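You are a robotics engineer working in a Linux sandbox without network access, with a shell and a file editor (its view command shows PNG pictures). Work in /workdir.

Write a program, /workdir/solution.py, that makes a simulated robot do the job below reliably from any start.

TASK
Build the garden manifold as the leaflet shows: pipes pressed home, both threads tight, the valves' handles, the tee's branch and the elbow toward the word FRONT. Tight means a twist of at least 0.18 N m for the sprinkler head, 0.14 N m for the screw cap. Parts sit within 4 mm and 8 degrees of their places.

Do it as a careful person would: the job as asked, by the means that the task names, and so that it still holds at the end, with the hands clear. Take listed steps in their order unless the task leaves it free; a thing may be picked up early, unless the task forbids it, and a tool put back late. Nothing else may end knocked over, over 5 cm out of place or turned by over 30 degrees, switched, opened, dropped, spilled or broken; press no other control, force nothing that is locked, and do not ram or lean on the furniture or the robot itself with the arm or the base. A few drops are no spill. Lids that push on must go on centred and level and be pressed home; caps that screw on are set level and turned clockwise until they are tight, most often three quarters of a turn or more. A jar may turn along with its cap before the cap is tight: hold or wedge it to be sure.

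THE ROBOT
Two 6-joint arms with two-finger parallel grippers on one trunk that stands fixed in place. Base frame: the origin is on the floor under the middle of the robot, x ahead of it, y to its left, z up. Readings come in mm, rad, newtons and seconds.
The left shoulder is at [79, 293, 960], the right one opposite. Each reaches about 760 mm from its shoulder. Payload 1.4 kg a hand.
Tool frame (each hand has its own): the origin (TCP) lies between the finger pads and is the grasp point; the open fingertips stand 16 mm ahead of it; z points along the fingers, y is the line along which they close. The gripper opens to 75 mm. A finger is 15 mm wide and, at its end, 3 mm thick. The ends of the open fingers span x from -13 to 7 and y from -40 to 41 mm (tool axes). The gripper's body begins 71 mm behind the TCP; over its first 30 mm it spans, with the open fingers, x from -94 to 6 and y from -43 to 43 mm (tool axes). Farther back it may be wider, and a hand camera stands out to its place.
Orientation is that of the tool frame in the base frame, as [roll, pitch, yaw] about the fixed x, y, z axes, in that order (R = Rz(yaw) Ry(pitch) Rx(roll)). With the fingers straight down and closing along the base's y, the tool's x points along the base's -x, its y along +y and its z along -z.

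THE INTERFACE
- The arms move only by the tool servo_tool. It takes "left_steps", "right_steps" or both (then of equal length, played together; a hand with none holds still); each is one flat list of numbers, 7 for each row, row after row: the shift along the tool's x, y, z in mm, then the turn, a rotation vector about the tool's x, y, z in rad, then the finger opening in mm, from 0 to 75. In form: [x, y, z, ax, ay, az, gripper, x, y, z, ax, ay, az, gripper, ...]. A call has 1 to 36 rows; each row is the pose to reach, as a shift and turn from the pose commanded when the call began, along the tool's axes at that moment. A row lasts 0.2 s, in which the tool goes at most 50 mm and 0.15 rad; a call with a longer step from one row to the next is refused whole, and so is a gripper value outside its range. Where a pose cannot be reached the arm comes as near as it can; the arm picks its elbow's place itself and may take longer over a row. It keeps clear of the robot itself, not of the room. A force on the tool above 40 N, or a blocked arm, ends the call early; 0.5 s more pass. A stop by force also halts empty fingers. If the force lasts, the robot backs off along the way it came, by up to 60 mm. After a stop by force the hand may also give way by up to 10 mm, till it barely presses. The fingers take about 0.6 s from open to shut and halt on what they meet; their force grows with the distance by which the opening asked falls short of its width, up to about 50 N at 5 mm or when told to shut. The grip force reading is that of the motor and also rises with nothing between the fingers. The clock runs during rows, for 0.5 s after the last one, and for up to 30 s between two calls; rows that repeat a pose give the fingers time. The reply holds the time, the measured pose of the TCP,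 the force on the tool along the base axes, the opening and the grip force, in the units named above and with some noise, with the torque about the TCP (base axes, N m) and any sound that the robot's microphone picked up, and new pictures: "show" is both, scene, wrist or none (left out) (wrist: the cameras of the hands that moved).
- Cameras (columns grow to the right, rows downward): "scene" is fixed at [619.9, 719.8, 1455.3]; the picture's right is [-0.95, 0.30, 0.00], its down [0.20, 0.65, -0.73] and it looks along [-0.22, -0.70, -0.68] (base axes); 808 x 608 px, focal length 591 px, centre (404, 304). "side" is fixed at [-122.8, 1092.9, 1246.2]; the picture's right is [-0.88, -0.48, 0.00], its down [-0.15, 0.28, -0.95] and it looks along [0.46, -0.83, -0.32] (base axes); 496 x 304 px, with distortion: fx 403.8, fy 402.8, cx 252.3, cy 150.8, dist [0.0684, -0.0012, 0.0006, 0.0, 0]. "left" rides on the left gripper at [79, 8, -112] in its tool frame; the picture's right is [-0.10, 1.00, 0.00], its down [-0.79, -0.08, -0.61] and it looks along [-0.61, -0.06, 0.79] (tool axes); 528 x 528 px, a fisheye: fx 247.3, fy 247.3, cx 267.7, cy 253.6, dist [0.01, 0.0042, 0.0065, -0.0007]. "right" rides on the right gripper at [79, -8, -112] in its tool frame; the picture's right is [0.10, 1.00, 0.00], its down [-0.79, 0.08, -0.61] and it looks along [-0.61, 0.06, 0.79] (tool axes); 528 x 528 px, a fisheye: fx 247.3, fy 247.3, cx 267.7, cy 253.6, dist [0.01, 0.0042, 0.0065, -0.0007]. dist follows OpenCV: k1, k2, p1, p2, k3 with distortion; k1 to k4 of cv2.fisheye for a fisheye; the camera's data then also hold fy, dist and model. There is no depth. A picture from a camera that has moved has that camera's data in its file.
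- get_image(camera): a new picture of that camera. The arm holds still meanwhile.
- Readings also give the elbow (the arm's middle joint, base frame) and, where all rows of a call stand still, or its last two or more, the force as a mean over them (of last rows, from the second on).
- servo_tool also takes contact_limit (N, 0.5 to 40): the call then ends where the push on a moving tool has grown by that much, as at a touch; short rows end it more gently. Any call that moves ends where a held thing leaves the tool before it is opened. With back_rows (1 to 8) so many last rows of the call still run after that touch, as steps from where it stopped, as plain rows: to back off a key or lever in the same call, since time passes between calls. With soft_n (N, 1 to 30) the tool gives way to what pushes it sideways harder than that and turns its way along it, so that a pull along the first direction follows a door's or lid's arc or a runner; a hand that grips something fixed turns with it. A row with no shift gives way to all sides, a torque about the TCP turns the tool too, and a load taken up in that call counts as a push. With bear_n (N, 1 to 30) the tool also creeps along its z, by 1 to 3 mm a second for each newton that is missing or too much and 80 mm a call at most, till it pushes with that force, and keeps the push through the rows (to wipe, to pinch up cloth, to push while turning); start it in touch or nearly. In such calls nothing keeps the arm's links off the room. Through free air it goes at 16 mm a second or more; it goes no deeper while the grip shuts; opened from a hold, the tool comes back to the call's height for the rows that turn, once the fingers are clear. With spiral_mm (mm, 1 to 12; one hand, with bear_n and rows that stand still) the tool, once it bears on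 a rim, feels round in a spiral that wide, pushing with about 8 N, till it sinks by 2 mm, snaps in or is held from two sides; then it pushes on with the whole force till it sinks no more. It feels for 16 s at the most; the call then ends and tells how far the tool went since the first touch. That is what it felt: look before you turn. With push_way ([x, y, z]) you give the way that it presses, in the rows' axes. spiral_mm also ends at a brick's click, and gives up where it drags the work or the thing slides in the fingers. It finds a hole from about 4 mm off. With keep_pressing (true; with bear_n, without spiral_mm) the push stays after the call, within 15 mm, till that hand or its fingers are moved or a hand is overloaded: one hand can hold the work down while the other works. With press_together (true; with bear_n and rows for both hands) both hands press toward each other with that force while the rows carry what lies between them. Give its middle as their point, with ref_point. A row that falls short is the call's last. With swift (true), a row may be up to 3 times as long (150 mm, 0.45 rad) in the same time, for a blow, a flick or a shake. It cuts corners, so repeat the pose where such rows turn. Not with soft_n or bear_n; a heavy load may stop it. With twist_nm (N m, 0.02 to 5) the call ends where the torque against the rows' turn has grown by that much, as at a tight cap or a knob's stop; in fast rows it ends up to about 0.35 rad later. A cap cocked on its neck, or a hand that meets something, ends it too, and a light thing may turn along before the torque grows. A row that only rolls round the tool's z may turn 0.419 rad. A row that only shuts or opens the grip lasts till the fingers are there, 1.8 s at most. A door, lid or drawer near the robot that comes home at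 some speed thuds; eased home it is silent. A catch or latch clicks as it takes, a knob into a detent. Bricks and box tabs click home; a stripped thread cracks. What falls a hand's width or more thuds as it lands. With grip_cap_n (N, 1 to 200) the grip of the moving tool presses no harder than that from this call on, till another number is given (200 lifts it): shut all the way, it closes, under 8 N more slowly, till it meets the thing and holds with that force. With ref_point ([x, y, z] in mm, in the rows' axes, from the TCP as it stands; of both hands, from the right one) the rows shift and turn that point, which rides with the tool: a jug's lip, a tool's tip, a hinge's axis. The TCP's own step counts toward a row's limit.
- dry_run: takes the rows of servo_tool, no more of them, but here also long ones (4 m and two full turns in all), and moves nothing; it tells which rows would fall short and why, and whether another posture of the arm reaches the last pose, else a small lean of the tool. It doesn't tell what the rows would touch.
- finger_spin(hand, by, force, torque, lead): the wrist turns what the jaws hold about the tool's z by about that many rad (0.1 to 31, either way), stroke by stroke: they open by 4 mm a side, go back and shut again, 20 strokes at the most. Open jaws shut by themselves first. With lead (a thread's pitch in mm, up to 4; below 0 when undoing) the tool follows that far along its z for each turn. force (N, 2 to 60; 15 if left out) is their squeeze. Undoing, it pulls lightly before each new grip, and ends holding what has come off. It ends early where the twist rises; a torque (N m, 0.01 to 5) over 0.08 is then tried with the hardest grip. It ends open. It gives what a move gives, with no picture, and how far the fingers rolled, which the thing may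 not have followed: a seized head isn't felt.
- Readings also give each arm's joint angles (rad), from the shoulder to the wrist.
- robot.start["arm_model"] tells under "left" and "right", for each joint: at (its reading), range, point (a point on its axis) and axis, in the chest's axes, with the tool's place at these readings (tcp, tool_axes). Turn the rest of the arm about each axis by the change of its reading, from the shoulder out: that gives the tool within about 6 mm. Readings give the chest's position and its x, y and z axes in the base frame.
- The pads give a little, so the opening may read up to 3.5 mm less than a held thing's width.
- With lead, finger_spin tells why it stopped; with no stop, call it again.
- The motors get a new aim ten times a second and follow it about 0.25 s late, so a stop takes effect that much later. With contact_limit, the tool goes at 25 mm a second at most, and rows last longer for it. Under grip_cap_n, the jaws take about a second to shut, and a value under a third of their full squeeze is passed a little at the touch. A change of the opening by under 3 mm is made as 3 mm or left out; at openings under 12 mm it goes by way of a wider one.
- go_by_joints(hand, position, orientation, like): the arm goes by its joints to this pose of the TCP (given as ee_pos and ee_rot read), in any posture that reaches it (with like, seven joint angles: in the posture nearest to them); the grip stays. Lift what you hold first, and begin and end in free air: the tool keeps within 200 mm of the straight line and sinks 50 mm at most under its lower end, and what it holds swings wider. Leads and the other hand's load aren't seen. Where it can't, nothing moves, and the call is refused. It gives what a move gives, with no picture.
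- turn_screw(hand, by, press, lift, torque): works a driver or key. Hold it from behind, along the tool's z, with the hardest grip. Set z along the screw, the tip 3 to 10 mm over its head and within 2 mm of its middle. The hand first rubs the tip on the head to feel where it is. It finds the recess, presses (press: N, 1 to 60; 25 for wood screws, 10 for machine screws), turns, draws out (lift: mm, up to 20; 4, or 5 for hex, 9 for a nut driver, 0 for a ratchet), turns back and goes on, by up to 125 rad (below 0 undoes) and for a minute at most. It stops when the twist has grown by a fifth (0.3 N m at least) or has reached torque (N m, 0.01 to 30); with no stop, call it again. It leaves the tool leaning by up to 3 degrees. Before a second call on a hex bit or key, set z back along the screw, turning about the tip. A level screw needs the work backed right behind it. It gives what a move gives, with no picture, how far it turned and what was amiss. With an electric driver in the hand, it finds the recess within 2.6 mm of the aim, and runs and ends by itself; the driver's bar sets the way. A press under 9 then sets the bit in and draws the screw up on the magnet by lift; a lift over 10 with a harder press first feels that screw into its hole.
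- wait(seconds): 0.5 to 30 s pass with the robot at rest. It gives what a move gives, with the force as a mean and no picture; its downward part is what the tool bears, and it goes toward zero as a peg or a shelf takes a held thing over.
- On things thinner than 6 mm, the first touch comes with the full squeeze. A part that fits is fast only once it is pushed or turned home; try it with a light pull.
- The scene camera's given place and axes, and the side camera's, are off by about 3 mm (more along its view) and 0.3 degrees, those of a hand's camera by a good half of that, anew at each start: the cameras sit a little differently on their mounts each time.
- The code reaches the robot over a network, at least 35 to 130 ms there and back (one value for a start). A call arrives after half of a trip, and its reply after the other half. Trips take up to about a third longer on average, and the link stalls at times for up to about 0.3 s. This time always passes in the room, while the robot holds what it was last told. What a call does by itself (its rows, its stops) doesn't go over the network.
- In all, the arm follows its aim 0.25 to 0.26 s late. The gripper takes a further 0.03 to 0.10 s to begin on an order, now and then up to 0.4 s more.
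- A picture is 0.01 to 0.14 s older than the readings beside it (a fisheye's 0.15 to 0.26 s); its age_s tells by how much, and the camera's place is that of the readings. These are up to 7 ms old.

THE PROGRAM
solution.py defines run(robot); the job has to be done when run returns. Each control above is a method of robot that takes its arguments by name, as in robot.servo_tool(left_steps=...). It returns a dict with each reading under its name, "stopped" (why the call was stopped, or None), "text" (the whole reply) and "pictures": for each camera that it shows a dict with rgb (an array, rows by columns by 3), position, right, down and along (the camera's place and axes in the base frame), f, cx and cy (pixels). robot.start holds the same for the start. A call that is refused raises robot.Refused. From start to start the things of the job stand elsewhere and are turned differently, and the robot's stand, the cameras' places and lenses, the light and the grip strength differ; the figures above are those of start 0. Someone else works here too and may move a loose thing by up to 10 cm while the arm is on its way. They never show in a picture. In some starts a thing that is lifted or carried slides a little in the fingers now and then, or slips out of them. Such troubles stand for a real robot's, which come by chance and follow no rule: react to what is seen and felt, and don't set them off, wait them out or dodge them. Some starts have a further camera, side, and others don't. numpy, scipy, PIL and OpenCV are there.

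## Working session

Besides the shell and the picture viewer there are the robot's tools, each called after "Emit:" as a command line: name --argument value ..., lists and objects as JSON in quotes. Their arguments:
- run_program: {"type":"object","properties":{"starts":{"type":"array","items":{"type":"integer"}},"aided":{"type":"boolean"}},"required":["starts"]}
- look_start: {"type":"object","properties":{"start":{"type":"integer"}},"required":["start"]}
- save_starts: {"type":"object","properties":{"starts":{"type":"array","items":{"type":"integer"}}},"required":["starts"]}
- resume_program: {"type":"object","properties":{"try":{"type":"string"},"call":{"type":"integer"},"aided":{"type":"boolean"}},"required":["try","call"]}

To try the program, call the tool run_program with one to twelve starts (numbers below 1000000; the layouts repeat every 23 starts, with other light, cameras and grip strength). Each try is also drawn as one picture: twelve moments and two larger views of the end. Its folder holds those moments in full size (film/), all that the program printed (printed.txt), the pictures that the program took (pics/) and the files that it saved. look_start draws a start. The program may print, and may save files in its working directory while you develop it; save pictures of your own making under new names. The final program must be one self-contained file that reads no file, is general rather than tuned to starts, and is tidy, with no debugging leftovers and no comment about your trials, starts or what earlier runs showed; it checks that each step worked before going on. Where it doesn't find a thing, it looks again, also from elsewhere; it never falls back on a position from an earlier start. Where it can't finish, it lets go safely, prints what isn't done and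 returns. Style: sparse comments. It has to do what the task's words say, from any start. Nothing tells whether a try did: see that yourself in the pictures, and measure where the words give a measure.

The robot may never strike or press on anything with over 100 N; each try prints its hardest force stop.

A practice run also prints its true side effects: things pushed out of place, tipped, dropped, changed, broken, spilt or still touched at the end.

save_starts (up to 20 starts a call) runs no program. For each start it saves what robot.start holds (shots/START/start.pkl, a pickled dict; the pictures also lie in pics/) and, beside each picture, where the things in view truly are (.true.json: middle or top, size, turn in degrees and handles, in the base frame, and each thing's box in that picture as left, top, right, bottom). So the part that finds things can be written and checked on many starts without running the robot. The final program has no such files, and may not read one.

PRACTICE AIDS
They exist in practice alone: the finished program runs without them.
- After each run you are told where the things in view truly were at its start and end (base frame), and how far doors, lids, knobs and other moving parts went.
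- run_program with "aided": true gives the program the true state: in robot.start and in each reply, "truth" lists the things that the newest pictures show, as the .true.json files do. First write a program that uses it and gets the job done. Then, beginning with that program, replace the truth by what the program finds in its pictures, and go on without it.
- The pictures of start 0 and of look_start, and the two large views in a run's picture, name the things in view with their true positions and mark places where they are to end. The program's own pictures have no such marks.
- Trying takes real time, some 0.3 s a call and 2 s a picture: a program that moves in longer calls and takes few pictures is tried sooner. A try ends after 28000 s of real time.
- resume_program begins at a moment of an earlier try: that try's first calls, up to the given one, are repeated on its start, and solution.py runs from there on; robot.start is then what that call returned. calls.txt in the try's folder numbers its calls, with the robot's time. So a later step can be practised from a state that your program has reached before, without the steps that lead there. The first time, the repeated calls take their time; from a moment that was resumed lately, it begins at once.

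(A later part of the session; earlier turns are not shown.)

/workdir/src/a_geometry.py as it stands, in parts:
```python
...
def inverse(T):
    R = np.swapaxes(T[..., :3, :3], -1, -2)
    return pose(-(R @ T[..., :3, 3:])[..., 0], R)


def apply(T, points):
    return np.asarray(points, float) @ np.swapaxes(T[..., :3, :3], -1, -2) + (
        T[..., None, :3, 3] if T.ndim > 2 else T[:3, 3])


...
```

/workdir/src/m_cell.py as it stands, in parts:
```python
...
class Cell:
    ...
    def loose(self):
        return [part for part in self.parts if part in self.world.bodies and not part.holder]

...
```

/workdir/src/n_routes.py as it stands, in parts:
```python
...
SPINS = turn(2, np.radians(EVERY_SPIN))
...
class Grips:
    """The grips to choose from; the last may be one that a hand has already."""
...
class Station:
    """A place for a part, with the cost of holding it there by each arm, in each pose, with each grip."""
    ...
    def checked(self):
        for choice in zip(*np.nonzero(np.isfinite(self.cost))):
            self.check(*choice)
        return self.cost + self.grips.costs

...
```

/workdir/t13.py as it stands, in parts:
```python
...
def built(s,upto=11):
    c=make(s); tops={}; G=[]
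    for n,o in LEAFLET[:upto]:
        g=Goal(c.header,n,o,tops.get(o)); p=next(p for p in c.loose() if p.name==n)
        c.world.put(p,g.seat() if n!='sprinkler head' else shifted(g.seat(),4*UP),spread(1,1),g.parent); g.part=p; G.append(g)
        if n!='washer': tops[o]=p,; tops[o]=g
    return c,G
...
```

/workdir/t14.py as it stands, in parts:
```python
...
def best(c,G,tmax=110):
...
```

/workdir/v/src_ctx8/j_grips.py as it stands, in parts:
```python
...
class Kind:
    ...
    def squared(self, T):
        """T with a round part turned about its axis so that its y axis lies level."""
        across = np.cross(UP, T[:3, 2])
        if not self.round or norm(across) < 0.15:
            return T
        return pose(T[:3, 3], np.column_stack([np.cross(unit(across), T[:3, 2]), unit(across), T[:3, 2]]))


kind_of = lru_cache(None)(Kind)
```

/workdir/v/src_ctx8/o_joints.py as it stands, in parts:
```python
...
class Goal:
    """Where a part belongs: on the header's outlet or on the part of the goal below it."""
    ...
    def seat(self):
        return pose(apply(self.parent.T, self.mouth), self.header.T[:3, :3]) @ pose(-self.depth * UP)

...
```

```bash
cd /workdir && cat src/q_fit.py src/r_job.py
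```

```text
# ---------------------------------------------------------------- putting a part in its place and making it fast

NUDGE = spread((1.2, 1.2, 0.05), (0.15, 0.15, 0.3))
ASIDE = np.stack(np.meshgrid(*[np.arange(-4, 4.1, 0.25)] * 2), -1)
GUIDED = spread((0.6, 0.6, 99), (1, 1, 999))
TIGHT, ASKEW = 0.3, 3.5 * DEG


class Fitter(Hands):

    def review(self, arm, goal):
        """Looks at the part and at the header, both of which a touch may have shifted."""
        self.world.doubt(self.header, NUDGE)
        seen = self.watch(arm)
        views = [arm.view] + [eye.view for eye in self.arms if eye is self.watcher]
        if self.sureness(self.header, *views) < SURE / 2 > self.sureness(goal.parent, *views):
            self.mislay(self.header)
            raise Trouble('the header is not where it was')
        if not seen:
            raise Trouble('the %s is not seen between the fingers' % self.held(arm).name)

    def review_guided(self, goal):
        """The same where the part is on its way down its place."""
        part = goal.part
        self.world.doubt(self.header, NUDGE)
        self.world.doubt(part, self.in_hand(part.holder, part, SLIDE))
        self.world.measure(part, goal.on_axis(part), self.world.sensitivity(goal.parent), GUIDED)
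        part.holder.look()
        self.second_look(part.holder)

    def enter(self, goal, part, side, k):
        """Taps the part onto its mouth, each time where the mouth is then likeliest to be, till it goes in."""
        arm = self.arms[side]

        def aim(height, aside=(0, 0)):
            return shifted(goal.seat() @ SPINS[k], [*aside, goal.depth + height]) @ inverse(part.T) @ arm.T

        self.travel(arm, aim(24), look=True)
        self.stand_by(arm, part, goal.parent)
        creep, belief = np.zeros(2), (1 + dot(ASIDE, ASIDE) / 1.5) ** -2
        for _ in range(8):
            self.review(arm, goal)
            self.move(arm, aim(8), pace=6, look=True)
            self.second_look(arm)
            for _ in range(3):
                aside = ASIDE.reshape(-1, 2)[cv2.GaussianBlur(belief, (0, 0), 2.5).argmax()]
                for _ in range(3):
                    arm.go(shifted(arm.T, 4 * UP), aim(12, aside - creep), aim(3.5, aside - creep), pace=4)
                    over = goal.miss(part)[:2]
                    creep += 0.6 * np.clip(over - aside, -2, 2)
                    if norm(over - aside) < 0.7:
                        break
                arm.touch(shifted(arm.T, -(goal.miss(part)[2] + 4.5) * UP))
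                *landed, height = goal.miss(part)
                if (height < -3 or part.name == 'washer') and norm(landed) < 4.5:
                    goal.part, goal.snapped, arm.sounds = part, False, ''
                    return
                off = ASIDE - (2 * over + landed) / 3
                belief *= 1 - 0.75 * np.exp(-dot(off, off) / 0.8)
            self.move(arm, shifted(arm.T, 6 * UP), aim(18), pace=6)
        raise Trouble('the %s does not go into its place' % part.name)

    def find_fitted(self, goal, views):
        """Finds how a fitted part is turned, or the washer caught; returns whether the part may be there."""
        part, riders = goal.part, [(body, body.T) for body in self.parts if body.holder is goal.part]
        others, poses = [body for body in self.world.bodies if body is not part], [part.T]
        if HOLDS[part.name][0] == 1:
            poses += list(part.T @ turn(2, np.radians(np.arange(8, 360, 8))))
        if part.name == 'washer':
            leans = turn(2, np.arange(8) * np.pi / 4) @ turn(1, 18 * DEG)
            poses = [goal.seat(), goal.on_axis(part, 0), *goal.on_axis(part, -4) @ leans]
        body = max((Body(part.name, part.shape, T) for T in poses), key=lambda body: evidence(body, views, others)[0])
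        refine(body, views, others, spread((0.7, 0.7, 1.5), (0.7, 0.7, 6)))
        score = sureness(body, views, others)
        if score > SURE / 2:
            self.world.put(part, goal.on_axis(body), spread(0.4, (0.5, 0.5, 2)), goal.parent)
            for rider, T in riders:
                self.world.put(rider, T, spread(0.4, (0.5, 0.5, 2)), part)
        return score > GONE

    def leave(self, goal, height=None, back=BACK):
        """Lets go of the part, which stays on the manifold with its foot at this height."""
        part = goal.part
        arm = part.holder
        arm.touch(arm.T)
        self.world.put(part, goal.on_axis(part, height), spread((0.3, 0.3, 0.7), (0.5, 0.5, 5)), goal.parent)
        self.world.doubt(self.header, NUDGE)
        self.let_go(arm, arm.gap + PLAY, back)
        if back and not self.find_fitted(goal, self.second_look(arm)):
            raise Trouble('the %s is not seen in its place' % part.name)

    def back_out(self, goal, reason):
        part, goal.part = goal.part, None
        part.holder.go(shifted(part.holder.T, (25 - min(goal.miss(part)[2], 0)) * UP), pace=6)
        raise Trouble('the %s %s' % (part.name, reason))

    def sink(self, goal):
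        """Lets the part slide down as far as it goes with little force."""
        part, arm = goal.part, goal.part.holder
        for force in (0, 4, 8):
            arm.touch(goal.on_axis(part, -goal.depth) @ inverse(part.T) @ arm.T, force=force)
            if goal.miss(part)[2] < 3 - goal.depth or norm(goal.miss(part)[:2]) > 6:
                break
        self.review_guided(goal)
        if goal.miss(part)[2] > -8:
            self.back_out(goal, 'sticks on its way in')

    def turn_part(self, goal, angle, force=0.0):
        part, arm = goal.part, goal.part.holder
        angles = np.linspace(0, angle, int(abs(angle) / 0.08) + 2)[1:]
        return arm.touch(*goal.on_axis(part) @ turn(2, angles) @ inverse(part.T) @ arm.T, force=force, pace=20)

    def regrip(self, goal, angle):
        """Takes the part anew, in the best way to turn it by the angle and then press it."""
        part = goal.part
        if isinstance(part.holder, Arm):
            self.leave(goal, -goal.depth)
            angle = -goal.askew(part)
        grips, poses = Grips(part), part.T @ kind_of(part.name).alike[:HOLDS[part.name][0]]
        stations = [Station(self, grips, poses @ turn(2, turned), 0, work, tilts=(0, 100)) for turned, work in ((0, 0), (angle, 2))]
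        cost, choice = cheapest(stations)
        if np.isinf(cost):
            raise Trouble('no way to take hold of the ' + part.name)
        self.grab(part, stations[0], *choice)
        part.holder.sounds = ''

    def face_front(self, goal):
        part = goal.part
        for _ in range(6):
            if abs(goal.askew(part)) < 2 * DEG:
                return
            if abs(goal.askew(part)) > 8 * DEG and not self.may_turn(goal):
                self.regrip(goal, -goal.askew(part))
            self.turn_part(goal, -goal.askew(part))
            self.review_guided(goal)
        if abs(goal.askew(part)) > 5 * DEG:
            raise Trouble('the %s does not turn to the front' % part.name)

    def may_turn(self, goal):
        """Whether the hand can turn the part to the front as it holds it."""
        part, arm = goal.part, goal.part.holder
        poses = goal.on_axis(part) @ turn(2, np.linspace(0, -goal.askew(part), 8)[1:]) @ inverse(part.T) @ arm.T
        q, margin = arm.joints(poses)
        return margin.min() > 0.06 and room(arm, q, np.array(PALM + WRIST + CAMERA), self.in_way_of(arm)).min() > 6

    def press(self, goal):
        """Presses harder and harder till the part is home."""
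        arm = goal.part.holder
        q, forces = arm.q, list(range(12, 41, 4))
        while True:
            goal.snapped |= 'snap' in arm.sounds
            if goal.home() or not forces or arm.stopped:
                return
            if goal.miss(goal.part)[2] < -goal.depth - 12:
                self.back_out(goal, 'has missed its place')
            arm.pulse(q, forces.pop(0))

    def press_home(self, goal):
        part = goal.part
        for _ in range(4):
            if not isinstance(part.holder, Arm):
                if goal.home() and abs(goal.askew(part)) < ASKEW:
                    return
                self.regrip(goal, -goal.askew(part))
            self.sink(goal)
            self.face_front(goal)
            self.press(goal)
            self.leave(goal, -goal.depth if goal.home() else None)
        raise Trouble('the %s does not stay in its place' % goal.name)

    def seat_washer(self, goal):
        """Circles the washer down round the thread, and drops it from there."""
        part = goal.part
        for _ in range(4):
            if not isinstance(part.holder, Arm):
                if goal.miss(part)[2] < 4 - goal.depth:
                    return
                self.regrip(goal, 0)
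            arm, top = part.holder, goal.miss(part)[2]
            circles = [shifted(goal.on_axis(part, top + (-8 - top) * s), 6 * s * (1 - s) * turn(2, 20 * s)[:3, 0])
                       for s in np.linspace(0, 1, 21)[1:]]
            arm.touch(*np.array(circles) @ inverse(part.T) @ arm.T)
            self.world.doubt(part, self.in_hand(arm, part, spread((1, 0.5, 1), (2, 6, 2))))
            self.review(arm, goal)
            if goal.miss(part)[2] > -3 or norm(goal.miss(part)[:2]) > 3.5:
                self.back_out(goal, 'has not gone over the thread')
            self.leave(goal, -goal.depth)
        raise Trouble('the washer does not lie on its seat')

    def screw_tight(self, goal):
        part, below = goal.part, goal.parent
        if isinstance(part.holder, Arm):
            part.holder.touch(shifted(part.holder.T, -2 * UP), force=3)
            self.turn_part(goal, -0.2, 3)
            self.leave(goal)
        turns = Station(self, Grips(part), goal.seat() @ NOTCHES, 0, 0.3, tilts=(0, 100))
        if below is self.header:
            return self.tighten(goal, turns, *widest_sweep(turns.checked()))
        # the adaptor would turn along on its pipe, so the other hand holds it
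        holds = Station(self, Grips(below), below.T @ kind_of(below.name).alike, 0, tilts=(90, 115))
        worth, sweep, hold = steadied_sweep(turns, holds)
        if np.isinf(worth):
            raise Trouble('no way to hold the %s and turn the %s' % (below.name, part.name))
        arm, width = self.arms[hold[0]], holds.grips.widths[hold[2]]
        self.reach_for(arm, below, inverse(below.T) @ holds.tools[hold[1:]], width + holds.play[hold])
        self.pinch(arm, below, width)
        self.parked.add(arm)
        self.watcher = arm
        try:
            self.tighten(goal, turns, worth, sweep)
        finally:
            self.parked.discard(arm)
            self.watcher = None
            self.let_go(arm, width + holds.play[hold])

    def tighten(self, goal, station, worth, sweep):
        """Turns the part clockwise, stroke by stroke, till two strokes in a row have ended on a high twist."""
        if np.isinf(worth):
            raise Trouble('no way to turn the ' + goal.name)
        part, (side, k, g, steps) = goal.part, sweep
        arm, grip, width = self.arms[side], station.grips.tools[g], station.grips.widths[g]
        free, tight = [0.06] * 3, 0

        def turned():
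            return (k * NOTCH - goal.spin(part) + 1) % (2 * np.pi) - 1

        def rewind():
            self.world.put(part, goal.on_axis(part) @ turn(2, turned()), spread(0.5, (1, 1, 0.1)), goal.parent)

        def stroke(rise):
            rises = [rise]
            while turned() < steps * NOTCH - 0.05 and len(rises) < 30:
                self.turn_part(goal, -min(0.1 if rises[-1] > 0.12 else 0.35, steps * NOTCH - turned()), 3)
                rises.append(arm.torque[2] - np.median(free))
                # a weak grip slips before the full twist is reached
                if rises[-1] > TIGHT or (len(rises) > 4 and min(rises[-4:]) > 0.7 * TIGHT):
                    return True, rises[-1]
                free.extend([arm.torque[2]] * int(rises[-1] < 0.12))
            return False, rises[-1]

        rewind()
        self.reach_for(arm, part, grip, width + PLAY)
        rise = 0.0
        for _ in range(int(10 * np.pi / (steps * NOTCH)) + 2):
            self.grasp(arm, part, grip, width)
            firm, rise = stroke(rise)
            tight = (tight + 1) * firm
            self.leave(goal, back=BACK * (tight > 1))
            if tight > 1:
                if goal.miss(part)[2] > 3 - goal.depth:
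                    raise Trouble('the %s jams before it is down' % part.name)
                return
            self.move(arm, shifted(arm.T, 4 * UP))
            way = shifted(part.T, 4 * UP) @ turn(2, np.linspace(0, turned(), steps + 1)) @ grip
            rewind()
            self.move(arm, *way[1:], look=True)
            self.close_in(arm, lambda: part.T @ grip, 1.8)
        raise Trouble('the %s does not get tight' % part.name)


# ---------------------------------------------------------------- the job

class Job(Fitter):

    def __init__(self, robot):
        super().__init__(robot)
        self.goals, tops = [], {}
        for name, outlet in LEAFLET:
            self.goals.append(Goal(self.header, name, outlet, tops.get(outlet)))
            if name != 'washer':
                tops[outlet] = self.goals[-1]

    def advance(self, goal):
        """Takes a part that suits the goal one step nearer to it."""
        for arm in self.arms:
            if self.held(arm) and self.held(arm).name != goal.name:
                self.put_away(arm)
        parts = [part for part in self.parts if isinstance(part.holder, Arm)]
        parts = parts or [part for part in self.loose() if part.name == goal.name]
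        if not parts:
            return self.seek(goal.name)
        (_, route), part = min(((plan(self, part, goal), part) for part in parts), key=lambda option: option[0][0])
        if not route:
            raise Trouble('no way to bring the %s to its place' % goal.name)
        station, (side, k, grip) = route[0]
        if not part.holder:
            self.take(part, station, side, k, grip)
        elif station.work:
            self.enter(goal, part, side, k)
        else:
            self.set_down(part, station, side, k, grip)

    def seek(self, name):
        """Looks for a missing part where it was last seen, and then all over the table."""
        parts = [part for part in self.parts if part.name == name and part not in self.world.bodies]
        areas = [around(self.last_seen[part], 135) for part in parts if part in self.last_seen]
        (x0, y0), (x1, y1) = self.table
        areas += [np.array([[x0, y], [x1, y + (y1 - y0) / 3]]) for y in np.linspace(y0, y1, 4)[:3]]
        for area in areas:
            lost = self.search(parts, area)
            self.just_found = [part for part in parts if part not in lost]
            if self.just_found:
                return
        self.decoys = []
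        raise Trouble('the %s was not found' % name)

    def recover(self, goal):
        """After a mishap, frees the hands from the manifold and makes sure where things are."""
        touched = goal.part is not None
        for arm in self.arms:
            part = self.held(arm)
            touched |= norm(apply(inverse(self.header.T), arm.T[:3, 3]) / (330, 150, 350)) < 1
            if part and arm.gap < arm.width - 6:
                self.mislay(part)
            elif part and part is goal.part:
                with suppress(Trouble):
                    self.leave(goal)
            elif arm.strained() or (part and norm(goal.miss(part)) < 20):
                arm.go(shifted(arm.T @ pose([0, 0, 0 if part else -BACK]), 20 * UP), pace=6)
            if not self.held(arm) and arm.opening < 35:
                arm.hold(45, rows=1)
        if touched or self.header not in self.world.bodies:
            self.find_header()
            self.inspect(goal.outlet)
        for arm in self.arms:
            if self.held(arm) and goal.troubles % 2 == 0:
                self.put_away(arm)

    def inspect(self, outlet):
        """Looks from two sides at what stands on an outlet; the goals that are not met are open again."""
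        goals = [goal for goal in self.goals if goal.outlet == outlet and goal.part in self.world.bodies
                 and isinstance(goal.part.holder, Body)]
        if not goals:
            return
        self.world.doubt(self.header, NUDGE)
        views = self.look_at([(goals[-1].part.T[:3, 3] - 15 * UP, swing, 0.6, 170) for swing in (-0.5, 0.5)])
        seen = False
        for goal in goals[::-1]:
            seen |= goal.snapped
            if not seen or HOLDS[goal.name][0] == 1:
                seen = self.find_fitted(goal, views) or seen
            if not seen:
                self.mislay(goal.part)
            goal.done = goal.done and seen and abs(goal.askew(goal.part)) < ASKEW + DEG

    def install(self, goal):
        mishap = False
        for _ in range(60):
            try:
                if mishap:
                    mishap = False
                    self.recover(goal)
                if goal.parent not in self.world.bodies:
                    return
                if goal.part not in self.world.bodies:
                    goal.part = None
                    self.advance(goal)
                    continue
                {'screw cap': self.screw_tight, 'sprinkler head': self.screw_tight,
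                 'washer': self.seat_washer}.get(goal.name, self.press_home)(goal)
                goal.done = True
                return
            except Trouble:
                mishap, goal.troubles = True, goal.troubles + 1
                if goal.troubles > 11:
                    raise
        raise Trouble('the %s does not get to its place' % goal.name)

    def survey(self):
        self.find_boards()
        self.search_boards()
        self.find_header()

    def open_goals(self):
        return [goal for goal in self.goals if not goal.done]

    def build(self):
        for _ in range(4):
            while self.open_goals():
                self.install(self.open_goals()[0])
            for outlet in range(len(OUTLETS)):
                self.inspect(outlet)
            if not self.open_goals():
                return
        raise Trouble('the parts do not stay in their places')

    def withdraw(self):
        """Sets down what a hand still has, and takes both hands away."""
        for arm in self.arms:
            if self.held(arm):
                with suppress(Trouble):
                    self.put_away(arm)
        for arm in self.arms:
            self.park(arm)


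def run(robot):
    job = Job(robot)
    for steps in ((job.survey, job.build), (job.withdraw,)):
        try:
            for step in steps:
                step()
        except (Trouble, robot.Refused) as trouble:
            print('Stopped: %s.' % trouble)
    if job.open_goals():
        print('Not done: %s.' % ', '.join(goal.name for goal in job.open_goals()))
```

```bash
cd /workdir && cat trace.py harness.py src/l_paths.py src/i_clear.py; cat o1.txt o2.txt
```

```text
import sys
NAMES={'manifold header':'header','threaded adaptor':'adaptor','rubber washer':'washer','blue-handled stop valve':'blue valve','red-handled stop valve':'red valve','banded tee':'tee','spout elbow':'elbow'}
TR={'goal':None,'job':None,'tape':None,'part':None,'depth':0}
def _f(v,n=1): return '('+' '.join('%.*f'%(n,x) for x in v)+')'
def _truth(name,near=None):
    T=[t for t in TR['tape'].last.get('truth') or [] if NAMES.get(t['name'],t['name'])==name]
    if not T: return ''
    t=min(T,key=lambda t:norm(np.array(t['centre'])-near))
    return ' T%s t%s y%s'%(_f(np.array(t['centre'])-near),t['tilt'],t['yaw'])
def _wrap(cls,name,show=None):
    f=getattr(cls,name)
    def g(self,*a,**k):
        print('%s>%s #%d t=%.0f'%(' '*TR['depth'],name,TR['tape'].n,TR['tape'].last['clock']),show(self,*a,**k) if show else ''); TR['depth']+=1
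        try: return f(self,*a,**k)
        except Trouble as e:
            if not hasattr(e,'told'): print('!!TROUBLE',name,TR['tape'].n,e); e.told=1
            raise
        finally: TR['depth']-=1
    setattr(cls,name,g)
def _set(key,v): TR[key]=v; return ''
def _how(c,part,st,side,k,g):
    T=st.poses[k]@st.grips.tools[g]; TR['part']=part
    return '%s %s at%s axis%s tilt%d reach%d grip%s cost%.1f play%d'%(part.name,'LR'[side],_f(st.poses[k][:3,3],0),_f(st.poses[k][:3,2]),np.degrees(np.arccos(-T[2,2])),norm(T[:2,3]-shoulder(c.arms[side].hand)[:2]),_f(st.grips.tools[g][:3,3],0),st.cost[side,k,g],st.play[side,k,g])
_wrap(Job,'install',lambda s,g:_set('goal',g)+_set('job',s)+'== '+g.name)
_wrap(Job,'grab',_how); _wrap(Job,'set_down',_how)
for _n in ('find_boards','find_header','enter','press_home','screw_tight','seat_washer','regain','recover','seek','leave','regrip','withdraw','inspect','put_away'):
    if hasattr(Job,_n): _wrap(Job,_n)
def _sw(c,goal,st,worth,sweep):
    TR['part']=goal.part
    return 'worth %.1f steps %d '%(worth,sweep[3])+_how(c,goal.part,st,*sweep[:3]) if sweep else ''
_wrap(Job,'tighten',_sw)
_wrap(Job,'reach_for',lambda s,arm,part,grip,o:(_set('part',part)+'hold %s tilt%d'%(arm.hand,np.degrees(np.arccos(-(part.T@grip)[2,2]))) if part.name=='adaptor' and part.holder else ''))
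_ff=Job.find_fitted
def _ff2(self,goal,views):
    r=_ff(self,goal,views); p=goal.part; t,l=evidence(p,views,[b for b in self.world.bodies if b is not p]); print('   fitted',p.name,r,'sure %d'%(100*t/(l+40)),'miss',_f(goal.miss(p)),'askew %.1f'%np.degrees(goal.askew(p)),_truth(p.name,p.centre),'|',_truth('header',self.header.centre)); return r
Job.find_fitted=_ff2
_search=Job.search
def _s(self,parts,area):
    t=time.process_time(); print('>search',TR['tape'].n,[p.name for p in parts],np.array(area).round().tolist()); r=_search(self,parts,area)
    print('  searched %.0fs'%(time.process_time()-t),TR['tape'].n,'missing',[p.name for p in r],'; '.join('%s%s%s'%(p.name[:5],_f(p.centre,0),'' if p.T[2,2]>.99 else _f(p.T[:3,2])) for p in parts if p not in r)); return r
Job.search=_s
_find=find
def find(*a):
    r=_find(*a); print('   find',' '.join('%s%s%d'%(b.name[:5],_f(b.centre[:2],0),100*b.sureness) for b in r)); return r
_sure=Job.sureness
def _su(self,b,*v):
    r=_sure(self,b,*v); print('      sure %s %d (%d)'%(b.name,100*r,len(v))); return r
_sb=Job.stand_by
def _sb2(self,arm,part,*b):
    t=time.process_time(); _sb(self,arm,part,*b); o=self.other(arm)
    print('   standby %.1fs'%(time.process_time()-t),'dist %.0f angle %.0f'%(norm(o.camera()[:3,3]-part.centre),np.degrees(angle_between(o.camera()[:3,3]-part.centre,arm.camera()[:3,3]-part.centre))) if self.watcher else 'NONE')
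Job.stand_by=_sb2
_go=Arm.go
def _go2(self,*p,**k): TR['aim']=p[-1]; return _go(self,*p,**k)
Arm.go=_go2
Job.sureness=_su
_send=Arm.send
def _sd(self,commands,passed=(),opening=None,look=False,**o):
    r=_send(self,commands,passed,opening,look,**o); tape=TR['tape']; fr=sys._getframe(1); names=[]
    while fr and len(names)<2:
        if fr.f_code.co_name not in ('follow','go','move','hold','g','_sd','look','send'): names.append(fr.f_code.co_name+(str(fr.f_locals['force']) if fr.f_code.co_name=='pulse' else ''))
        fr=fr.f_back
    s='    %d%s %s g%.1f F%s Tz%.2f'%(tape.n,self.hand[0],'<'.join(names),self.gap,_f(self.force,0),self.torque[2]); p,g=TR['part'],TR['goal']
    if p is not None and g and p in self.world.bodies:
        m=g.miss(p)
        if norm(m)<60: s+=' miss'+_f(m)+' lean%.1f'%np.degrees(angle_between(p.T[:3,2],UP))+(' askew%.1f'%np.degrees(g.askew(p)) if HOLDS[p.name][0]==1 else '')
        if isinstance(p.holder,Arm) and look: s+=' hand'+_f(apply(inverse(p.holder.T),p.centre))
        if look: s+=' s%d'%(100*self.support.get(p,(0,0))[0])+_truth(p.name,p.centre)
        if look and norm(m)<60: s+=' |%d'%(100*self.support.get(g.parent,(0,0))[0])+_truth('header',g.header.centre)
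    if TR.get('aim') is not None and names[0] in ('let_go','tighten'): s+=' land'+_f((self.T-TR['aim'])[:3,3],0)
    TR['aim']=None
    if tape.last.get('heard'): s+=' HEARD %s'%tape.last['heard']
    if self.stopped: s+=' STOP '+str(self.stopped)[:110]
    print(s); return r
Arm.send=_sd
_obs=World.observe
def _ob(self,arm,view,*a,**k):
    r=_obs(self,arm,view,*a,**k); t=TR['tape']; t.log[t.n][3:]=[dict(hand=arm.hand,view=view.T,tool=arm.T,gap=arm.gap,white=arm.palette.white,bodies=[(b.name,b.T,b.holder is arm) for b in self.bodies])]; return r
World.observe=_ob
def _snap(name):
    f=getattr(Job,name)
    def g(self,*a,**k): snapshot(self,'s%d.pkl'%TR['tape'].n); return f(self,*a,**k)
    setattr(Job,name,g)
for _n in ('advance','press_home','screw_tight','seat_washer'): _snap(_n)
if RESUME:
    def _init(self,robot):
        self.__dict__=restore('%s/s%d.pkl'%RESUME,robot).__dict__; TR['part']=next((p for p in self.parts if isinstance(p.holder,Arm)),None)
    Job.__init__=_init; Job.survey=lambda self:None
_build=Job.build
def _b(self):
    goals=self.goals; self.goals=goals[:globals().get('UPTO',99)]
    try: _build(self)
    finally: self.goals=goals; snapshot(self,'end.pkl')
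Job.build=_b
_run=run
def run(robot):
    robot=TR['tape']=Tape(robot,*RESUME[1:]); out=sys.stdout; sys.stdout=open('out.txt','w',buffering=1); t=time.process_time()
    try: _run(robot)
    except TapeEnd: pass
    except Exception: traceback.print_exc(file=sys.stdout); print('CRASH',file=out)
    print('END calls',robot.n,'clock',robot.last['clock'],'cpu %.0f'%(time.process_time()-t)); sys.stdout=out; robot.save()
import pickle,hashlib,glob,os,time,traceback,sys
np.set_printoptions(precision=2,suppress=True,linewidth=170)
def _strip(r):
    r=dict(r)
    if r.get('pictures'): r['pictures']={c:{**p,'rgb':hashlib.md5(np.ascontiguousarray(p['rgb']).tobytes()).hexdigest()} for c,p in r['pictures'].items()}
    return r
def load_tape(folder):
    log=pickle.load(open(folder+'/tape.pkl','rb'))
    if not os.path.exists(folder+'/hash.pkl'): pickle.dump({hashlib.md5(np.ascontiguousarray(cv2.imread(f)[:,:,::-1]).tobytes()).hexdigest():os.path.abspath(f) for f in glob.glob(folder+'/pics/*.png')},open(folder+'/hash.pkl','wb'))
    return log,pickle.load(open(folder+'/hash.pkl','rb'))
def _fill(r,files):
    r=dict(r)
    if r.get('pictures'): r['pictures']={c:{**p,'rgb':np.ascontiguousarray(cv2.imread(files[p['rgb']])[:,:,::-1])} for c,p in r['pictures'].items()}
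    return r
class TapeEnd(BaseException): pass
class Tape:
    def __init__(self,robot,n=0):
        self.robot=robot; self.n=n; self.Refused=robot.Refused; self.start=self.last=robot.start; self.log={n:['start',{},_strip(robot.start)]}
    def __getattr__(self,name):
        if name.startswith('_'): raise AttributeError(name)
        def call(**args):
            self.n+=1
            try: r=getattr(self.robot,name)(**args)
            except self.Refused as x: self.log[self.n]=[name,args,str(x)]; raise
            self.log[self.n]=[name,args,_strip(r)]; self.last=r; return r
        return call
    def save(self): pickle.dump(self.log,open('tape.pkl','wb'))
class _P(pickle.Pickler):
    def persistent_id(s,o):
        if isinstance(o,type) and globals().get(o.__name__) is o: return ('c',o.__name__)
        if isinstance(o,Shape):
            for n,v in SHAPES.items():
                if v is o: return ('s',n)
        if isinstance(o,Tape): return ('r',0)
        if isinstance(o,View): return ('v',0)
        if isinstance(o,Palette): return ('p',tuple(o.white))
def snapshot(job,f): _P(open(f,'wb')).dump(job)
def restore(f,robot=None):
    class U(pickle.Unpickler):
        def persistent_load(s,k): return {'c':lambda:globals()[k[1]],'s':lambda:SHAPES[k[1]],'r':lambda:robot,'v':lambda:None,'p':lambda:Palette(np.array(k[1]))}[k[0]]()
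    return U(open(f,'rb')).load()
def said(r): return ' | '.join(l for l in r['text'].split('\n') if 'joints allow' not in l and not l.startswith(('left_','right_','clock','chest','truth','[','{',' ')))[:400]


# ---------------------------------------------------------------- ways through the room

LEVERS = np.array([500, 500, 420, 240, 170, 90])


def bearing(arm, point):
    x, y, _ = point - shoulder(arm.hand)
    return np.arctan2(y, x)


def room(arm, q, local, obstacles):
    """Clearance of the forearm and of the balls on the tool at these joint angles."""
    return np.minimum(clearance(carried(arm.true_pose(q, 0), local), obstacles),
                      clearance(forearm_balls(arm.hand, q), obstacles))


def path_to(arm, goal, local, obstacles, edge):
    """A short clear path of joint angles to the goal, which keeps beyond x = edge where it can."""
    nodes = [arm.q, goal]
    ends, spare = arm.true_pose(np.array(nodes), 0), room(arm, np.array(nodes), local, obstacles)
    for T in ends:
        heading = bearing(arm, T[:3, 3])
        outward = turn(2, heading)[:3, 0]
        stops = [shifted(T @ pose([0, 0, -back]), rise * UP) for back in (0, 45) for rise in (5, 50, 100, 160, 230)]
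        stops += [pose(shoulder(arm.hand) + 400 * outward + rise * UP) @ leaning(heading, 0.6) for rise in (0, 70, 140)]
        for stop in stops:
            q, margin = arm.joints(shifted(stop, -np.arange(0, 200, 20)[:, None] * outward))
            nodes += list(q[margin > 0.04][:1])
    nodes = np.array(nodes)
    lengths = norm((nodes[:, None] - nodes) * LEVERS)
    costs, tried = lengths + 30, set()
    while True:
        total, before = dijkstra(costs, indices=1, return_predecessors=True)
        if np.isinf(total[0]):
            raise NoWay('no clear way for the %s arm' % arm.hand)
        route = [0]
        while route[-1] != 1:
            route.append(before[route[-1]])
        untried = [(i, j) for i, j in zip(route, route[1:]) if (i, j) not in tried]
        if not untried:
            return nodes[route[1:]]
        for i, j in untried:
            q = np.linspace(nodes[i], nodes[j], int(lengths[i, j] / 14) + 3)[1:-1]
            places = arm.true_pose(q, 0)[:, :3, 3]
            beyond = np.maximum(norm(places[:, None] - ends[:, :3, 3]) - 75, 0)
            gaps = room(arm, q, local, obstacles)
            risk = 2 * np.mean(places[:, 0] < edge) + 2 * np.mean(np.exp(-gaps / 5))
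            clear = (gaps >= np.minimum((spare - 1.5 + 0.2 * beyond).min(1), 16)).all()
            costs[i, j] = costs[j, i] = costs[i, j] * (1 + risk) if clear else np.inf
            tried |= {(i, j), (j, i)}


# ---------------------------------------------------------------- keeping clear of things

FAR = 25.0
FINGER_SKIN = Shape(block(FINGER, ROBOT)).skin(7)
PALM = [(x, y, -84, 17) for x in (-80, -56, -32, -8) for y in (-36, -12, 12, 36)]
WRIST = [(-44, 0, z, 40) for z in (-115, -145, -175)]
CAMERA = [(79, 0, -116, 26), (50, 0, -120, 22), (20, 0, -120, 22)]


def balls(points, radius=0.0):
    return np.c_[points, np.full(len(points), radius)]


def finger_balls(gap):
    finger = FINGER_SKIN + [0, gap / 2, 0]
    return balls(np.vstack([finger, finger * [1, -1, 1]]))


def hand_balls(gap):
    return np.vstack([finger_balls(gap), PALM, WRIST, CAMERA])


def carried(T, local):
    """Balls (x, y, z, radius) given in a frame, at each pose of that frame."""
    points = apply(T, local[:, :3])
    return np.concatenate([points, np.broadcast_to(local[:, 3:], points.shape[:-1] + (1,))], -1)


def forearm_balls(hand, q):
    elbow, wrist = (frame[..., :3, 3] for frame in links(hand, q)[2:4])
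    points = np.stack([wrist + s * (elbow - wrist) for s in (0, 0.25, 0.5)], -2)
    return np.concatenate([points, np.full(points.shape[:-1] + (1,), 45.0)], -1)


def clearance(sets, bodies, floor=TABLE_Z):
    """For each set of balls, the least distance to the bodies and the table, up to FAR."""
    points, radii = sets[..., :3].reshape(-1, 3), sets[..., 3].ravel()
    gaps = np.minimum(points[:, 2] - radii - floor, FAR)
    low, high = points.min(0, initial=np.inf), points.max(0, initial=-np.inf)
    for body in bodies:
        centre, half = body.centre, np.abs(body.T[:3, :3]) @ body.shape.half + FAR
        if (centre + half + 45 > low).all() and (centre - half - 45 < high).all():
            near = np.flatnonzero(points[:, 2] - radii < centre[2] + half[2])
            near = near[(np.abs(points[near] - centre) < half + radii[near, None]).all(1)]
            distance = body.shape.distances(apply(inverse(body.T), points[near])).min(1) - radii[near]
            gaps[near] = np.minimum(gaps[near], distance)
    return gaps.reshape(sets.shape[:-1]).min(-1, initial=FAR)


def surroundings(left, right):
    """Room kept for what stands behind and beside the two boards, and for the robot's trunk."""
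    x, left, right = (left[0] + right[0]) / 2, left[1], right[1]
    behind = block([(x + dx, y, TABLE_Z + z) for dx, z in ((140, 0), (230, 260), (400, 260), (400, 0))
                    for y in (right + 130, left - 110)], UNKNOWN)
    beside = block([(x + dx, right - dy, TABLE_Z + z) for dy, z in ((192, 0), (230, 75), (400, 75), (400, 0))
                    for dx in (-60, 200)], UNKNOWN)
    zones = [behind, beside, box((x + 100, x + 400), (left + 125, left + 400), (TABLE_Z, TABLE_Z + 350), UNKNOWN),
             box((-100, 125), (-400, 400), (0, 1020), UNKNOWN)]
    return [Body('surroundings', Shape(zone), np.eye(4)) for zone in zones]
```

```bash
cd /workdir && sleep 240; cat o1.txt o2.txt
```

```text
0 39s shor 4.3 L47_ L75@556; long 2.0 L37 L37@606; adap 2.0 L52 L52@510; blue 3.6 R60 R59@662; red  2.2 R44 R45@610; tee 2.0 R37 R37@566; wash 6.2 L56_ L75@506; spri 3.7 R7 R7 L22 L22@507; stub 1.7 L37 L37@563; stub 2.3 L45 L45@606; hose 3.5 R0 R0 L30 L30@527; elbo 3.1 R53 R52@607; stop 3.7 R20_ R75@561
1 52s shor 3.0 L15_ L75@489; blue 2.8 R45 R45@630; red  1.9 R37 R37@566; wash inf ; spri 4.8 R19_ R18_ L41_ L59@451; stub 2.6 L44_ L44@532; hose 3.0 R0 R0 L22 L22@468; elbo 2.2 R46 R45@568
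2 17s long 2.2 L36 L37@625; wash 4.9 R44 R44@549; spri 2.9 R38_ R67@547; stop 4.9 R13_ R14_ R37_ R52@413
3 55s shor 6.8 L17_ L7_ L29_ L59@533; long 1.7 L29 L30@586; adap 3.3 L46_ L67@477; blue 2.4 R45 R45@605; red  1.6 R38 R37@550; wash 6.3 L56_ L75@476; spri 3.5 R7 R7 L14 L14@477; stub 2.1 L44 L45@586; hose 2.2 R45 R45@602; elbo 2.0 R50_ R37@551
4 19s long 1.7 L29 L30@576; blue 3.2 R53 R52@643; red  2.1 R38 R37@588; wash inf ; spri 3.6 R7 R7 L14 L14@479; stub 2.0 L45 L45@576; hose 2.4 L52 L52@495; elbo 2.8 R46 R45@590y15; stop 2.9 R45_ R44@539
5 12s long 2.6 R60 R59@410; shor 3.1 L40_ L59@494; elbo 2.1 R5 R7@428y315
6 9s adap 2.7 L22_ L67@385; wash inf ; spri 4.5 R40_ R75@540
7 27s blue 1.8 L52 L52@390; red  1.8 R37 R37@566; wash inf ; stub 2.2 L43_ L44@419; stub 2.4 L22_ L67@456; elbo 2.6 R39 R37@567y30; stop 3.9 R15_ R74@505
8 11s blue 2.5 L60 L59@464; red  2.6 R45 R45@609; tee 1.6 R37 R37@551; wash inf ; spri 1.9 L37 L37@458; stub 2.5 L44_ L44@515; hose 1.9 L45 L45@462; elbo 3.4 R46 R45@606y30; stop 1.8 R37 R37@547
9 14s long 2.0 L37 L37@605; adap 2.2 R45 R45@617; blue 1.8 R37 R37@562; wash inf ; spri 2.6 R45 R45@616; stub 1.6 L30 L30@553; stub 2.9 R39_ R52@467; hose 1.8 R37 R37@559; stop 2.5 R37_ R52@464
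11 23s shor 3.5 L29_ L59@585; long 2.5 L44 L45@640; adap 1.9 L45 L45@522; blue 3.0 R52 R52@639; red  2.2 R45 R45@594; tee 1.7 R37 R37@560; wash 6.8 R56_ R75@683; spri 5.3 R16_ R19_ L41_ L59@514; stub 2.0 L45 L45@591; stub 2.8 L52 L52@640; hose 3.2 R52 R52@636; elbo 2.2 R46 R45@596; stop 1.9 R37 R37@556
12 64s shor 3.3 L28_ L59@517; adap 1.7 R37 R37@590; wash inf ; spri 2.2 R37 R37@585; stub 2.9 L21_ L67@565; stop 6.3 R43_ R44_ R37_ R52@411
13 29s blue 2.5 L60 L59@480; red  2.6 R45 R45@616; tee 1.7 R38 R37@566; wash inf ; spri 1.9 L37 L37@465; stub 2.9 L43_ L44@546; hose 2.0 L45 L45@478; elbo 3.8 R46 R45@613y30; stop 2.1 R45 R45@561
14 7s long 2.3 L37 L37@626; adap 1.6 L45 L45@490; blue 1.9 R37 R37@573; wash inf ; spri 2.7 R45 R45@623; stub 1.8 L37 L37@572; stub 2.1 R52 R52@492; hose 1.9 R37 R37@570
16 31s shor 4.2 L47_ L75@579; long 2.4 L44 L45@633; blue 3.1 R52 R52@642; red  2.2 R45 R45@595; wash inf ; spri 3.8 R8 R7 L22 L22@520; stub 1.9 L37 L37@586; stub 2.7 L52 L52@633; hose 3.2 R53 R52@639; elbo 8.3 R13_ R14_ R30_ R59@593y240; stop 1.9 R37 R37@553
17 14s adap 2.3 R30 R30@541; wash inf ; spri 1.7 R25 R30@542; stub 2.7 L19_ L67@555
18 22s scre 5.7 R19_ R45_ R22_ R67@496; long 2.1 L37 L37@605; adap 2.6 R7 R7 L14 L14@493; blue 2.8 R52 R52@623; red  1.9 R37 R37@573; wash 6.5 R55_ R75@671; spri 3.6 R7 R7 L22 L22@490; stub 1.6 L37 L37@557; stub 2.9 L40_ L52@599; hose 2.9 R46 R45@620; elbo 1.9 R46 R45@574; stop 1.6 R37 R37@528
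19 31s long 2.1 L37 L37@618; wash 2.0 R30 R29@532; spri 1.6 R30 R30@529; stub 3.4 L21_ L67@611; stop 4.7 R6_ R7_ R37_ R52@414
20 28s long 1.6 L29 L30@578; blue 2.0 R37 R37@585; wash 6.5 R55_ R75@633; spri 4.8 R9_ R11_ L48_ L52@445; stub 4.3 L46_ L44_ R22 R22@494; hose 2.1 R44 R45@581
```

```bash
cd /workdir && cat src/j_grips.py; grep -n "washer\|adaptor\|fittings board" src/bb_parts.py; cat o1.txt o2.txt | cut -c1-10 | tr '\n' ' '
```

```text
# ---------------------------------------------------------------- ways to hold and to rest each part

ROUND, PLAY = 24, 16.0
EVERY_SPIN = tuple(range(0, 360, 15))


def zone(height, width, cost=0.0, spins=(0,), depths=(0, 7), frame=np.eye(4), aside=0.0):
    return frame @ pose([0, 0, height]), width, cost, spins, [(aside, 0, depth) for depth in depths]


def pipe_zones(*heights):
    return [zone(height, 2 * PIPE, 0.004 * height, depths=(0, 7.5)) for height in heights]


VALVE_ZONES = [zone(69, 2 * FITTING, 0.1, EVERY_SPIN, (3,)), zone(42, 37, 0.2, (90, 270), (5,))]
# each part's number of turns that look alike, and where the pads may take it
HOLDS = {
    'long pipe': (ROUND, pipe_zones(50, 68, 85, 100)),
    'short pipe': (ROUND, pipe_zones(44, 54, 66)),
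    'stub pipe': (ROUND, pipe_zones(42, 50)),
    'blue valve': (1, VALVE_ZONES),
    'red valve': (1, VALVE_ZONES),
    'tee': (1, [zone(42, 2 * FITTING, 0, (90, 270), (0,)), zone(66, 2 * FITTING, 0.15, EVERY_SPIN, (3,))]),
    'elbow': (1, [zone(24, 2 * FITTING, 0, (90, 270)), zone(13, 2 * FITTING, 0.3, (0, 180), (4, 7))]),
    'adaptor': (6, [zone(28, 31, 0, (90,)), zone(11, 2 * FITTING, 0.5, (0, 15, 30, 45), (7,)),
                    zone(41, 19.4, 0.8, (0, 15, 30, 45), (10,))]),
    'hose tail': (ROUND, [zone(16, 2 * FITTING)]),
    'sprinkler head': (ROUND, [zone(10, 31.8, depths=(6, 9)), zone(14, 31.8, 0.3, depths=(6, 9))]),
    'screw cap': (ROUND, [zone(10, 31.2, depths=(6, 9))]),
    'stop end': (ROUND, [zone(15, 2 * FITTING, depths=(2, 7))]),
    'washer': (ROUND, [zone(1.5, 31, depths=(10,)), zone(1.5, 31, 0.3, depths=(13.2,), aside=3)]),
}


REVERSIBLE = ('long pipe', 'short pipe', 'stub pipe', 'washer')
# how a part may come to lie (lean, and turn about its axis): steady ways, in which it may be set down, and others
STANDING, LYING, UPSIDE_DOWN = (0, 0), (90, 0), (180, 0)
VALVE_RESTS = [STANDING, (93, 15), (93, 165)], [UPSIDE_DOWN, (90, -90)]
RESTS = {
    'long pipe': ([STANDING, LYING], []),
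    'short pipe': ([STANDING, LYING], []),
    'stub pipe': ([STANDING, LYING], []),
    'blue valve': VALVE_RESTS,
    'red valve': VALVE_RESTS,
    'tee': ([STANDING, LYING, (90, 180)], [UPSIDE_DOWN]),
    'elbow': ([LYING, (90, 180)], [STANDING, (15, 90)]),
    'adaptor': ([STANDING, (85, 0)], [(112, 0), UPSIDE_DOWN]),
    'hose tail': ([STANDING, LYING], [(104, 0), UPSIDE_DOWN]),
    'sprinkler head': ([STANDING, (101, 0)], [(25, 0), (163, 0)]),
    'screw cap': ([STANDING, LYING], [(28, 0), (152, 0), UPSIDE_DOWN]),
    'stop end': ([STANDING, LYING], [(25, 0), UPSIDE_DOWN]),
    'washer': ([STANDING], []),
}


def resting(name, ways):
    """The part's poses on a level top at height 0, with its middle over the origin."""
    shape, poses = SHAPES[name], []
    for lean, spin in ways:
        T = turn(1, lean * DEG) @ turn(2, spin * DEG)
        poses.append(shifted(T, -np.r_[apply(T, shape.centre)[:2], apply(T, shape.points)[:, 2].min()]))
    return np.array(poses)


class Kind:
    """All grips that suit a part, as tool poses in its frame."""

    def __init__(self, name):
        self.shape, (order, zones) = SHAPES[name], HOLDS[name]
        self.round, self.alike = order == ROUND, turn(2, np.arange(order) * 2 * np.pi / order)
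        if name in REVERSIBLE:
            self.alike = np.vstack([self.alike, self.alike @ pose(2 * self.shape.centre[2] * UP) @ turn(1, np.pi)])
        self.skin = balls(self.shape.skin(7))
        itself, tilts = [Body(name, self.shape, np.eye(4))], np.arange(-135, 136, 7.5) * DEG
        grips, widths, costs = [], [], []
        for frame, width, cost, spins, touches in zones:
            for spin, touch in product(spins, touches):
                G = frame @ leaning(spin * DEG, tilts) @ inverse(pose(touch))
                shut = clearance(carried(G, hand_balls(width + 3)), itself, -np.inf)
                wide = clearance(carried(G @ pose([0, 0, -12]), hand_balls(width + PLAY)), itself, -np.inf)
                palm = clearance(carried(G, np.array(PALM + CAMERA)), itself, -np.inf)
                good = (shut > 1) & (wide > 2) & (palm > 5)
                grips += list(G[good])
                widths += [width] * good.sum()
                costs += [cost + 0.02 * touch[2]] * good.sum()
        self.grips, self.widths, self.costs = np.array(grips), np.array(widths), np.array(costs)

    def squared(self, T):
        """T with a round part turned about its axis so that its y axis lies level."""
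        across = np.cross(UP, T[:3, 2])
        if not self.round or norm(across) < 0.15:
            return T
        return pose(T[:3, 3], np.column_stack([np.cross(unit(across), T[:3, 2]), unit(across), T[:3, 2]]))


kind_of = lru_cache(None)(Kind)
48:         'fittings board': [((-110, 110), (-124.9, 124.9), (0, BOARD_TOP)),
55:    'fittings board': board('fittings board', FITTING_PEGS, 10, 12),
65:    'adaptor': (lathe([(0, 23.4, FITTING, FITTING, GREY), (32.7, 46.4, 9.7, 9.7, GREY)], bores=(BORE, 6.7))
74:    'washer': lathe([(0, 3, 15.5, 15.5, BLACK)], bores=(10.5, 10.5), inside=UNKNOWN),
0 39s shor 1 52s shor 2 17s long 3 55s shor 4 19s long 5 12s long 6 9s adap  7 27s blue 8 11s blue 9 14s long 11 23s sho 12 64s sho 13 29s blu 14 7s long 16 31s sho 17 14s ada 18 22s scr 19 31s lon 20 28s lon 21 16s sho 
```

```bash
cd /workdir && sed -n 35,62p src/bb_parts.py; cat > t23.py <<'E'
from t13 import *
for s in map(int,sys.argv[1].split(',')):
    c,G=built(s,9); p=next(p for p in c.loose() if p.name=='washer'); g=Goal(c.header,'washer',0,G[5])
    grips,kind=Grips(p),kind_of('washer')
    print(s,s%23,'washer',p.T[:3,3].round(1),p.T[:3,2].round(2),'local',apply(inverse(c.slabs['fittings board'].T),p.T[:3,3]).round(1),'seat',g.seat()[:3,3].round(), len(grips.costs))
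    start=Station(c,grips,kind.squared(p.T)@kind.alike); end=Station(c,grips,g.seat()@SPINS,g.depth+14,1.0)
    a0,b0=start.best.copy(),end.best.copy()
    start.checked(); end.checked()
    for k in range(len(grips.costs)):
        T=grips.tools[k]
        if np.isfinite(a0[:,k]).any() and T[2,2]<0: print('  grip',k,'tilt %.0f'%np.degrees(np.arccos(-T[2,2])),'cam','up' if T[2,0]>0 else 'dn',T[:3,3].round(1),'start',a0[:,k].round(1),start.best[:,k].round(1),'end',b0[:,k].round(1),end.best[:,k].round(1))
E
export OMP_NUM_THREADS=1 OPENBLAS_NUM_THREADS=1; python t23.py 60
```

```text
        + [(211, 226, FITTING, FITTING, WHITE)], (0, 0, 33.3), (1, 0, 0))
    for x in OUTLETS[:4]:
        solids += lathe([(33.3, SOCKET_TOP, FITTING, FITTING, GREY)], (x, 0, 0), bores=(0, BORE))
    return (solids + hexagon((73, 81.3), 16.5, GREY, OUTLETS[4])
            + lathe([(33.3, 73, FITTING, FITTING, GREY), (81.3, 93.1, 9.8, 9.8, GREY)], (OUTLETS[4], 0, 0), UP, (0, 7)))


def board(name, pegs, radius, height):
    return sum([box(*slab, WOOD) for slab in SLABS[name]]
               + [lathe([(BOARD_TOP, BOARD_TOP + height, radius, radius, WOOD)], (x, y, 0)) for x, y in pegs], [])


SLABS = {'header': [((-230, 230), (-49.7, 49.7), (0, 17.3))],
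         'fittings board': [((-110, 110), (-124.9, 124.9), (0, BOARD_TOP)),
                            ((-58.5, -50.5), (-107.7, -68.7), (BOARD_TOP, 16.6))],
         'pipe board': [((-62.5, 62.5), (-125.6, 125.6), (0, BOARD_TOP))]}
FITTING_PEGS = [(x, 86.9) for x in (-54.5, 0.5, 55.5)] + [(x, 3.9) for x in (-82.5, -27.5, 27.5, 82.5)]
PIPE_PEGS = [(-32, 94), (32, 61), (-32, 31), (32, -2), (-32, -32), (32, -65), (-32, -95)]
SHAPES = {name: Shape(solids) for name, solids in {
    'header': header(),
    'fittings board': board('fittings board', FITTING_PEGS, 10, 12),
    'pipe board': board('pipe board', PIPE_PEGS, 8, 16),
    'long pipe': pipe(115, WHITE),
    'short pipe': pipe(80, GREY),
    'stub pipe': pipe(62, BLACK),
    'blue valve': valve(BLUE),
    'red valve': valve(RED),
    'tee': (lathe([(0, 10.1, 13.5, 13.5, BLACK), (10.1, 78, FITTING, FITTING, GREY)], bores=(BORE, BORE))
60 14 washer [ 377.3 -355.9  736.1] [0. 0. 1.] local [-54.7 -87.9  16.1] seat [520. 130. 897.] 74
  grip 12 tilt 45 cam up [7.1 0.  8.6] start [inf 0.4] [inf inf] end [1.2 inf] [inf inf]
  grip 13 tilt 37 cam up [6.1 0.  9.4] start [inf 0.3] [inf 0.5] end [ 1. inf] [inf inf]
  grip 14 tilt 30 cam up [ 5.   0.  10.2] start [inf 0.2] [inf 0.4] end [0.9 inf] [ 1. inf]
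  grip 15 tilt 23 cam up [ 3.8  0.  10.7] start [inf 0.2] [inf 0.3] end [0.9 inf] [inf inf]
  grip 16 tilt 15 cam up [ 2.6  0.  11.2] start [inf 0.1] [inf 0.2] end [0.8 inf] [inf inf]
  grip 17 tilt 8 cam up [ 1.3  0.  11.4] start [inf 0.1] [inf 0.2] end [0.9 inf] [inf inf]
  grip 18 tilt 0 cam dn [-0.   0.  11.5] start [inf 0.1] [inf 0.2] end [inf inf] [inf inf]
  grip 19 tilt 8 cam dn [-1.3  0.  11.4] start [inf 0.1] [inf 0.3] end [inf inf] [inf inf]
  grip 20 tilt 15 cam dn [-2.6  0.  11.2] start [inf 0.1] [inf 0.3] end [0.6 inf] [inf inf]
  grip 21 tilt 23 cam dn [-3.8  0.  10.7] start [inf 0.1] [inf 0.3] end [0.6 inf] [inf inf]
  grip 22 tilt 30 cam dn [-5.   0.  10.2] start [inf 0.2] [inf 0.3] end [0.7 inf] [inf inf]
  grip 23 tilt 38 cam dn [-6.1  0.   9.4] start [inf 0.3] [inf 0.4] end [0.8 inf] [inf inf]
  grip 24 tilt 45 cam dn [-7.1  0.   8.6] start [inf 0.4] [inf 0.5] end [1.  1.8] [inf inf]
  grip 25 tilt 53 cam dn [-7.9  0.   7.6] start [inf 0.5] [inf 1.1] end [1.1 1.9] [inf inf]
  grip 49 tilt 45 cam up [11.5  0.   8.7] start [inf 0.4] [inf inf] end [1.2 inf] [inf inf]
  grip 50 tilt 37 cam up [10.4  0.  10.1] start [inf 0.3] [inf 2.3] end [ 1. inf] [inf inf]
  grip 51 tilt 30 cam up [ 9.2  0.  11.4] start [inf 0.2] [inf 0.7] end [0.9 inf] [inf inf]
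  grip 52 tilt 23 cam up [ 7.8  0.  12.5] start [inf 0.2] [inf 0.3] end [0.9 inf] [inf inf]
  grip 53 tilt 15 cam up [ 6.3  0.  13.5] start [inf 0.1] [inf 0.2] end [0.8 inf] [inf inf]
  grip 54 tilt 8 cam up [ 4.7  0.  14.2] start [inf 0.1] [inf 0.1] end [0.9 inf] [inf inf]
  grip 55 tilt 0 cam dn [ 3.   0.  14.7] start [inf 0.1] [inf 0.1] end [inf inf] [inf inf]
  grip 56 tilt 8 cam dn [ 1.3  0.  15. ] start [inf 0.1] [inf 0.2] end [inf inf] [inf inf]
  grip 57 tilt 15 cam dn [-0.5  0.  15. ] start [inf 0.1] [inf 0.1] end [0.7 inf] [inf inf]
  grip 58 tilt 23 cam dn [-2.3  0.  14.8] start [inf 0.1] [inf 0.2] end [0.6 inf] [inf inf]
  grip 59 tilt 30 cam dn [-4.   0.  14.4] start [inf 0.2] [inf 0.2] end [0.7 inf] [inf inf]
  grip 60 tilt 38 cam dn [-5.7  0.  13.8] start [inf 0.3] [inf 0.3] end [0.8 inf] [inf inf]
  grip 61 tilt 45 cam dn [-7.2  0.  13. ] start [inf 0.4] [inf 0.4] end [0.9 1.8] [inf inf]
  grip 62 tilt 53 cam dn [-8.6  0.  11.9] start [inf 0.5] [inf 0.7] end [1.1 1.9] [inf inf]
```

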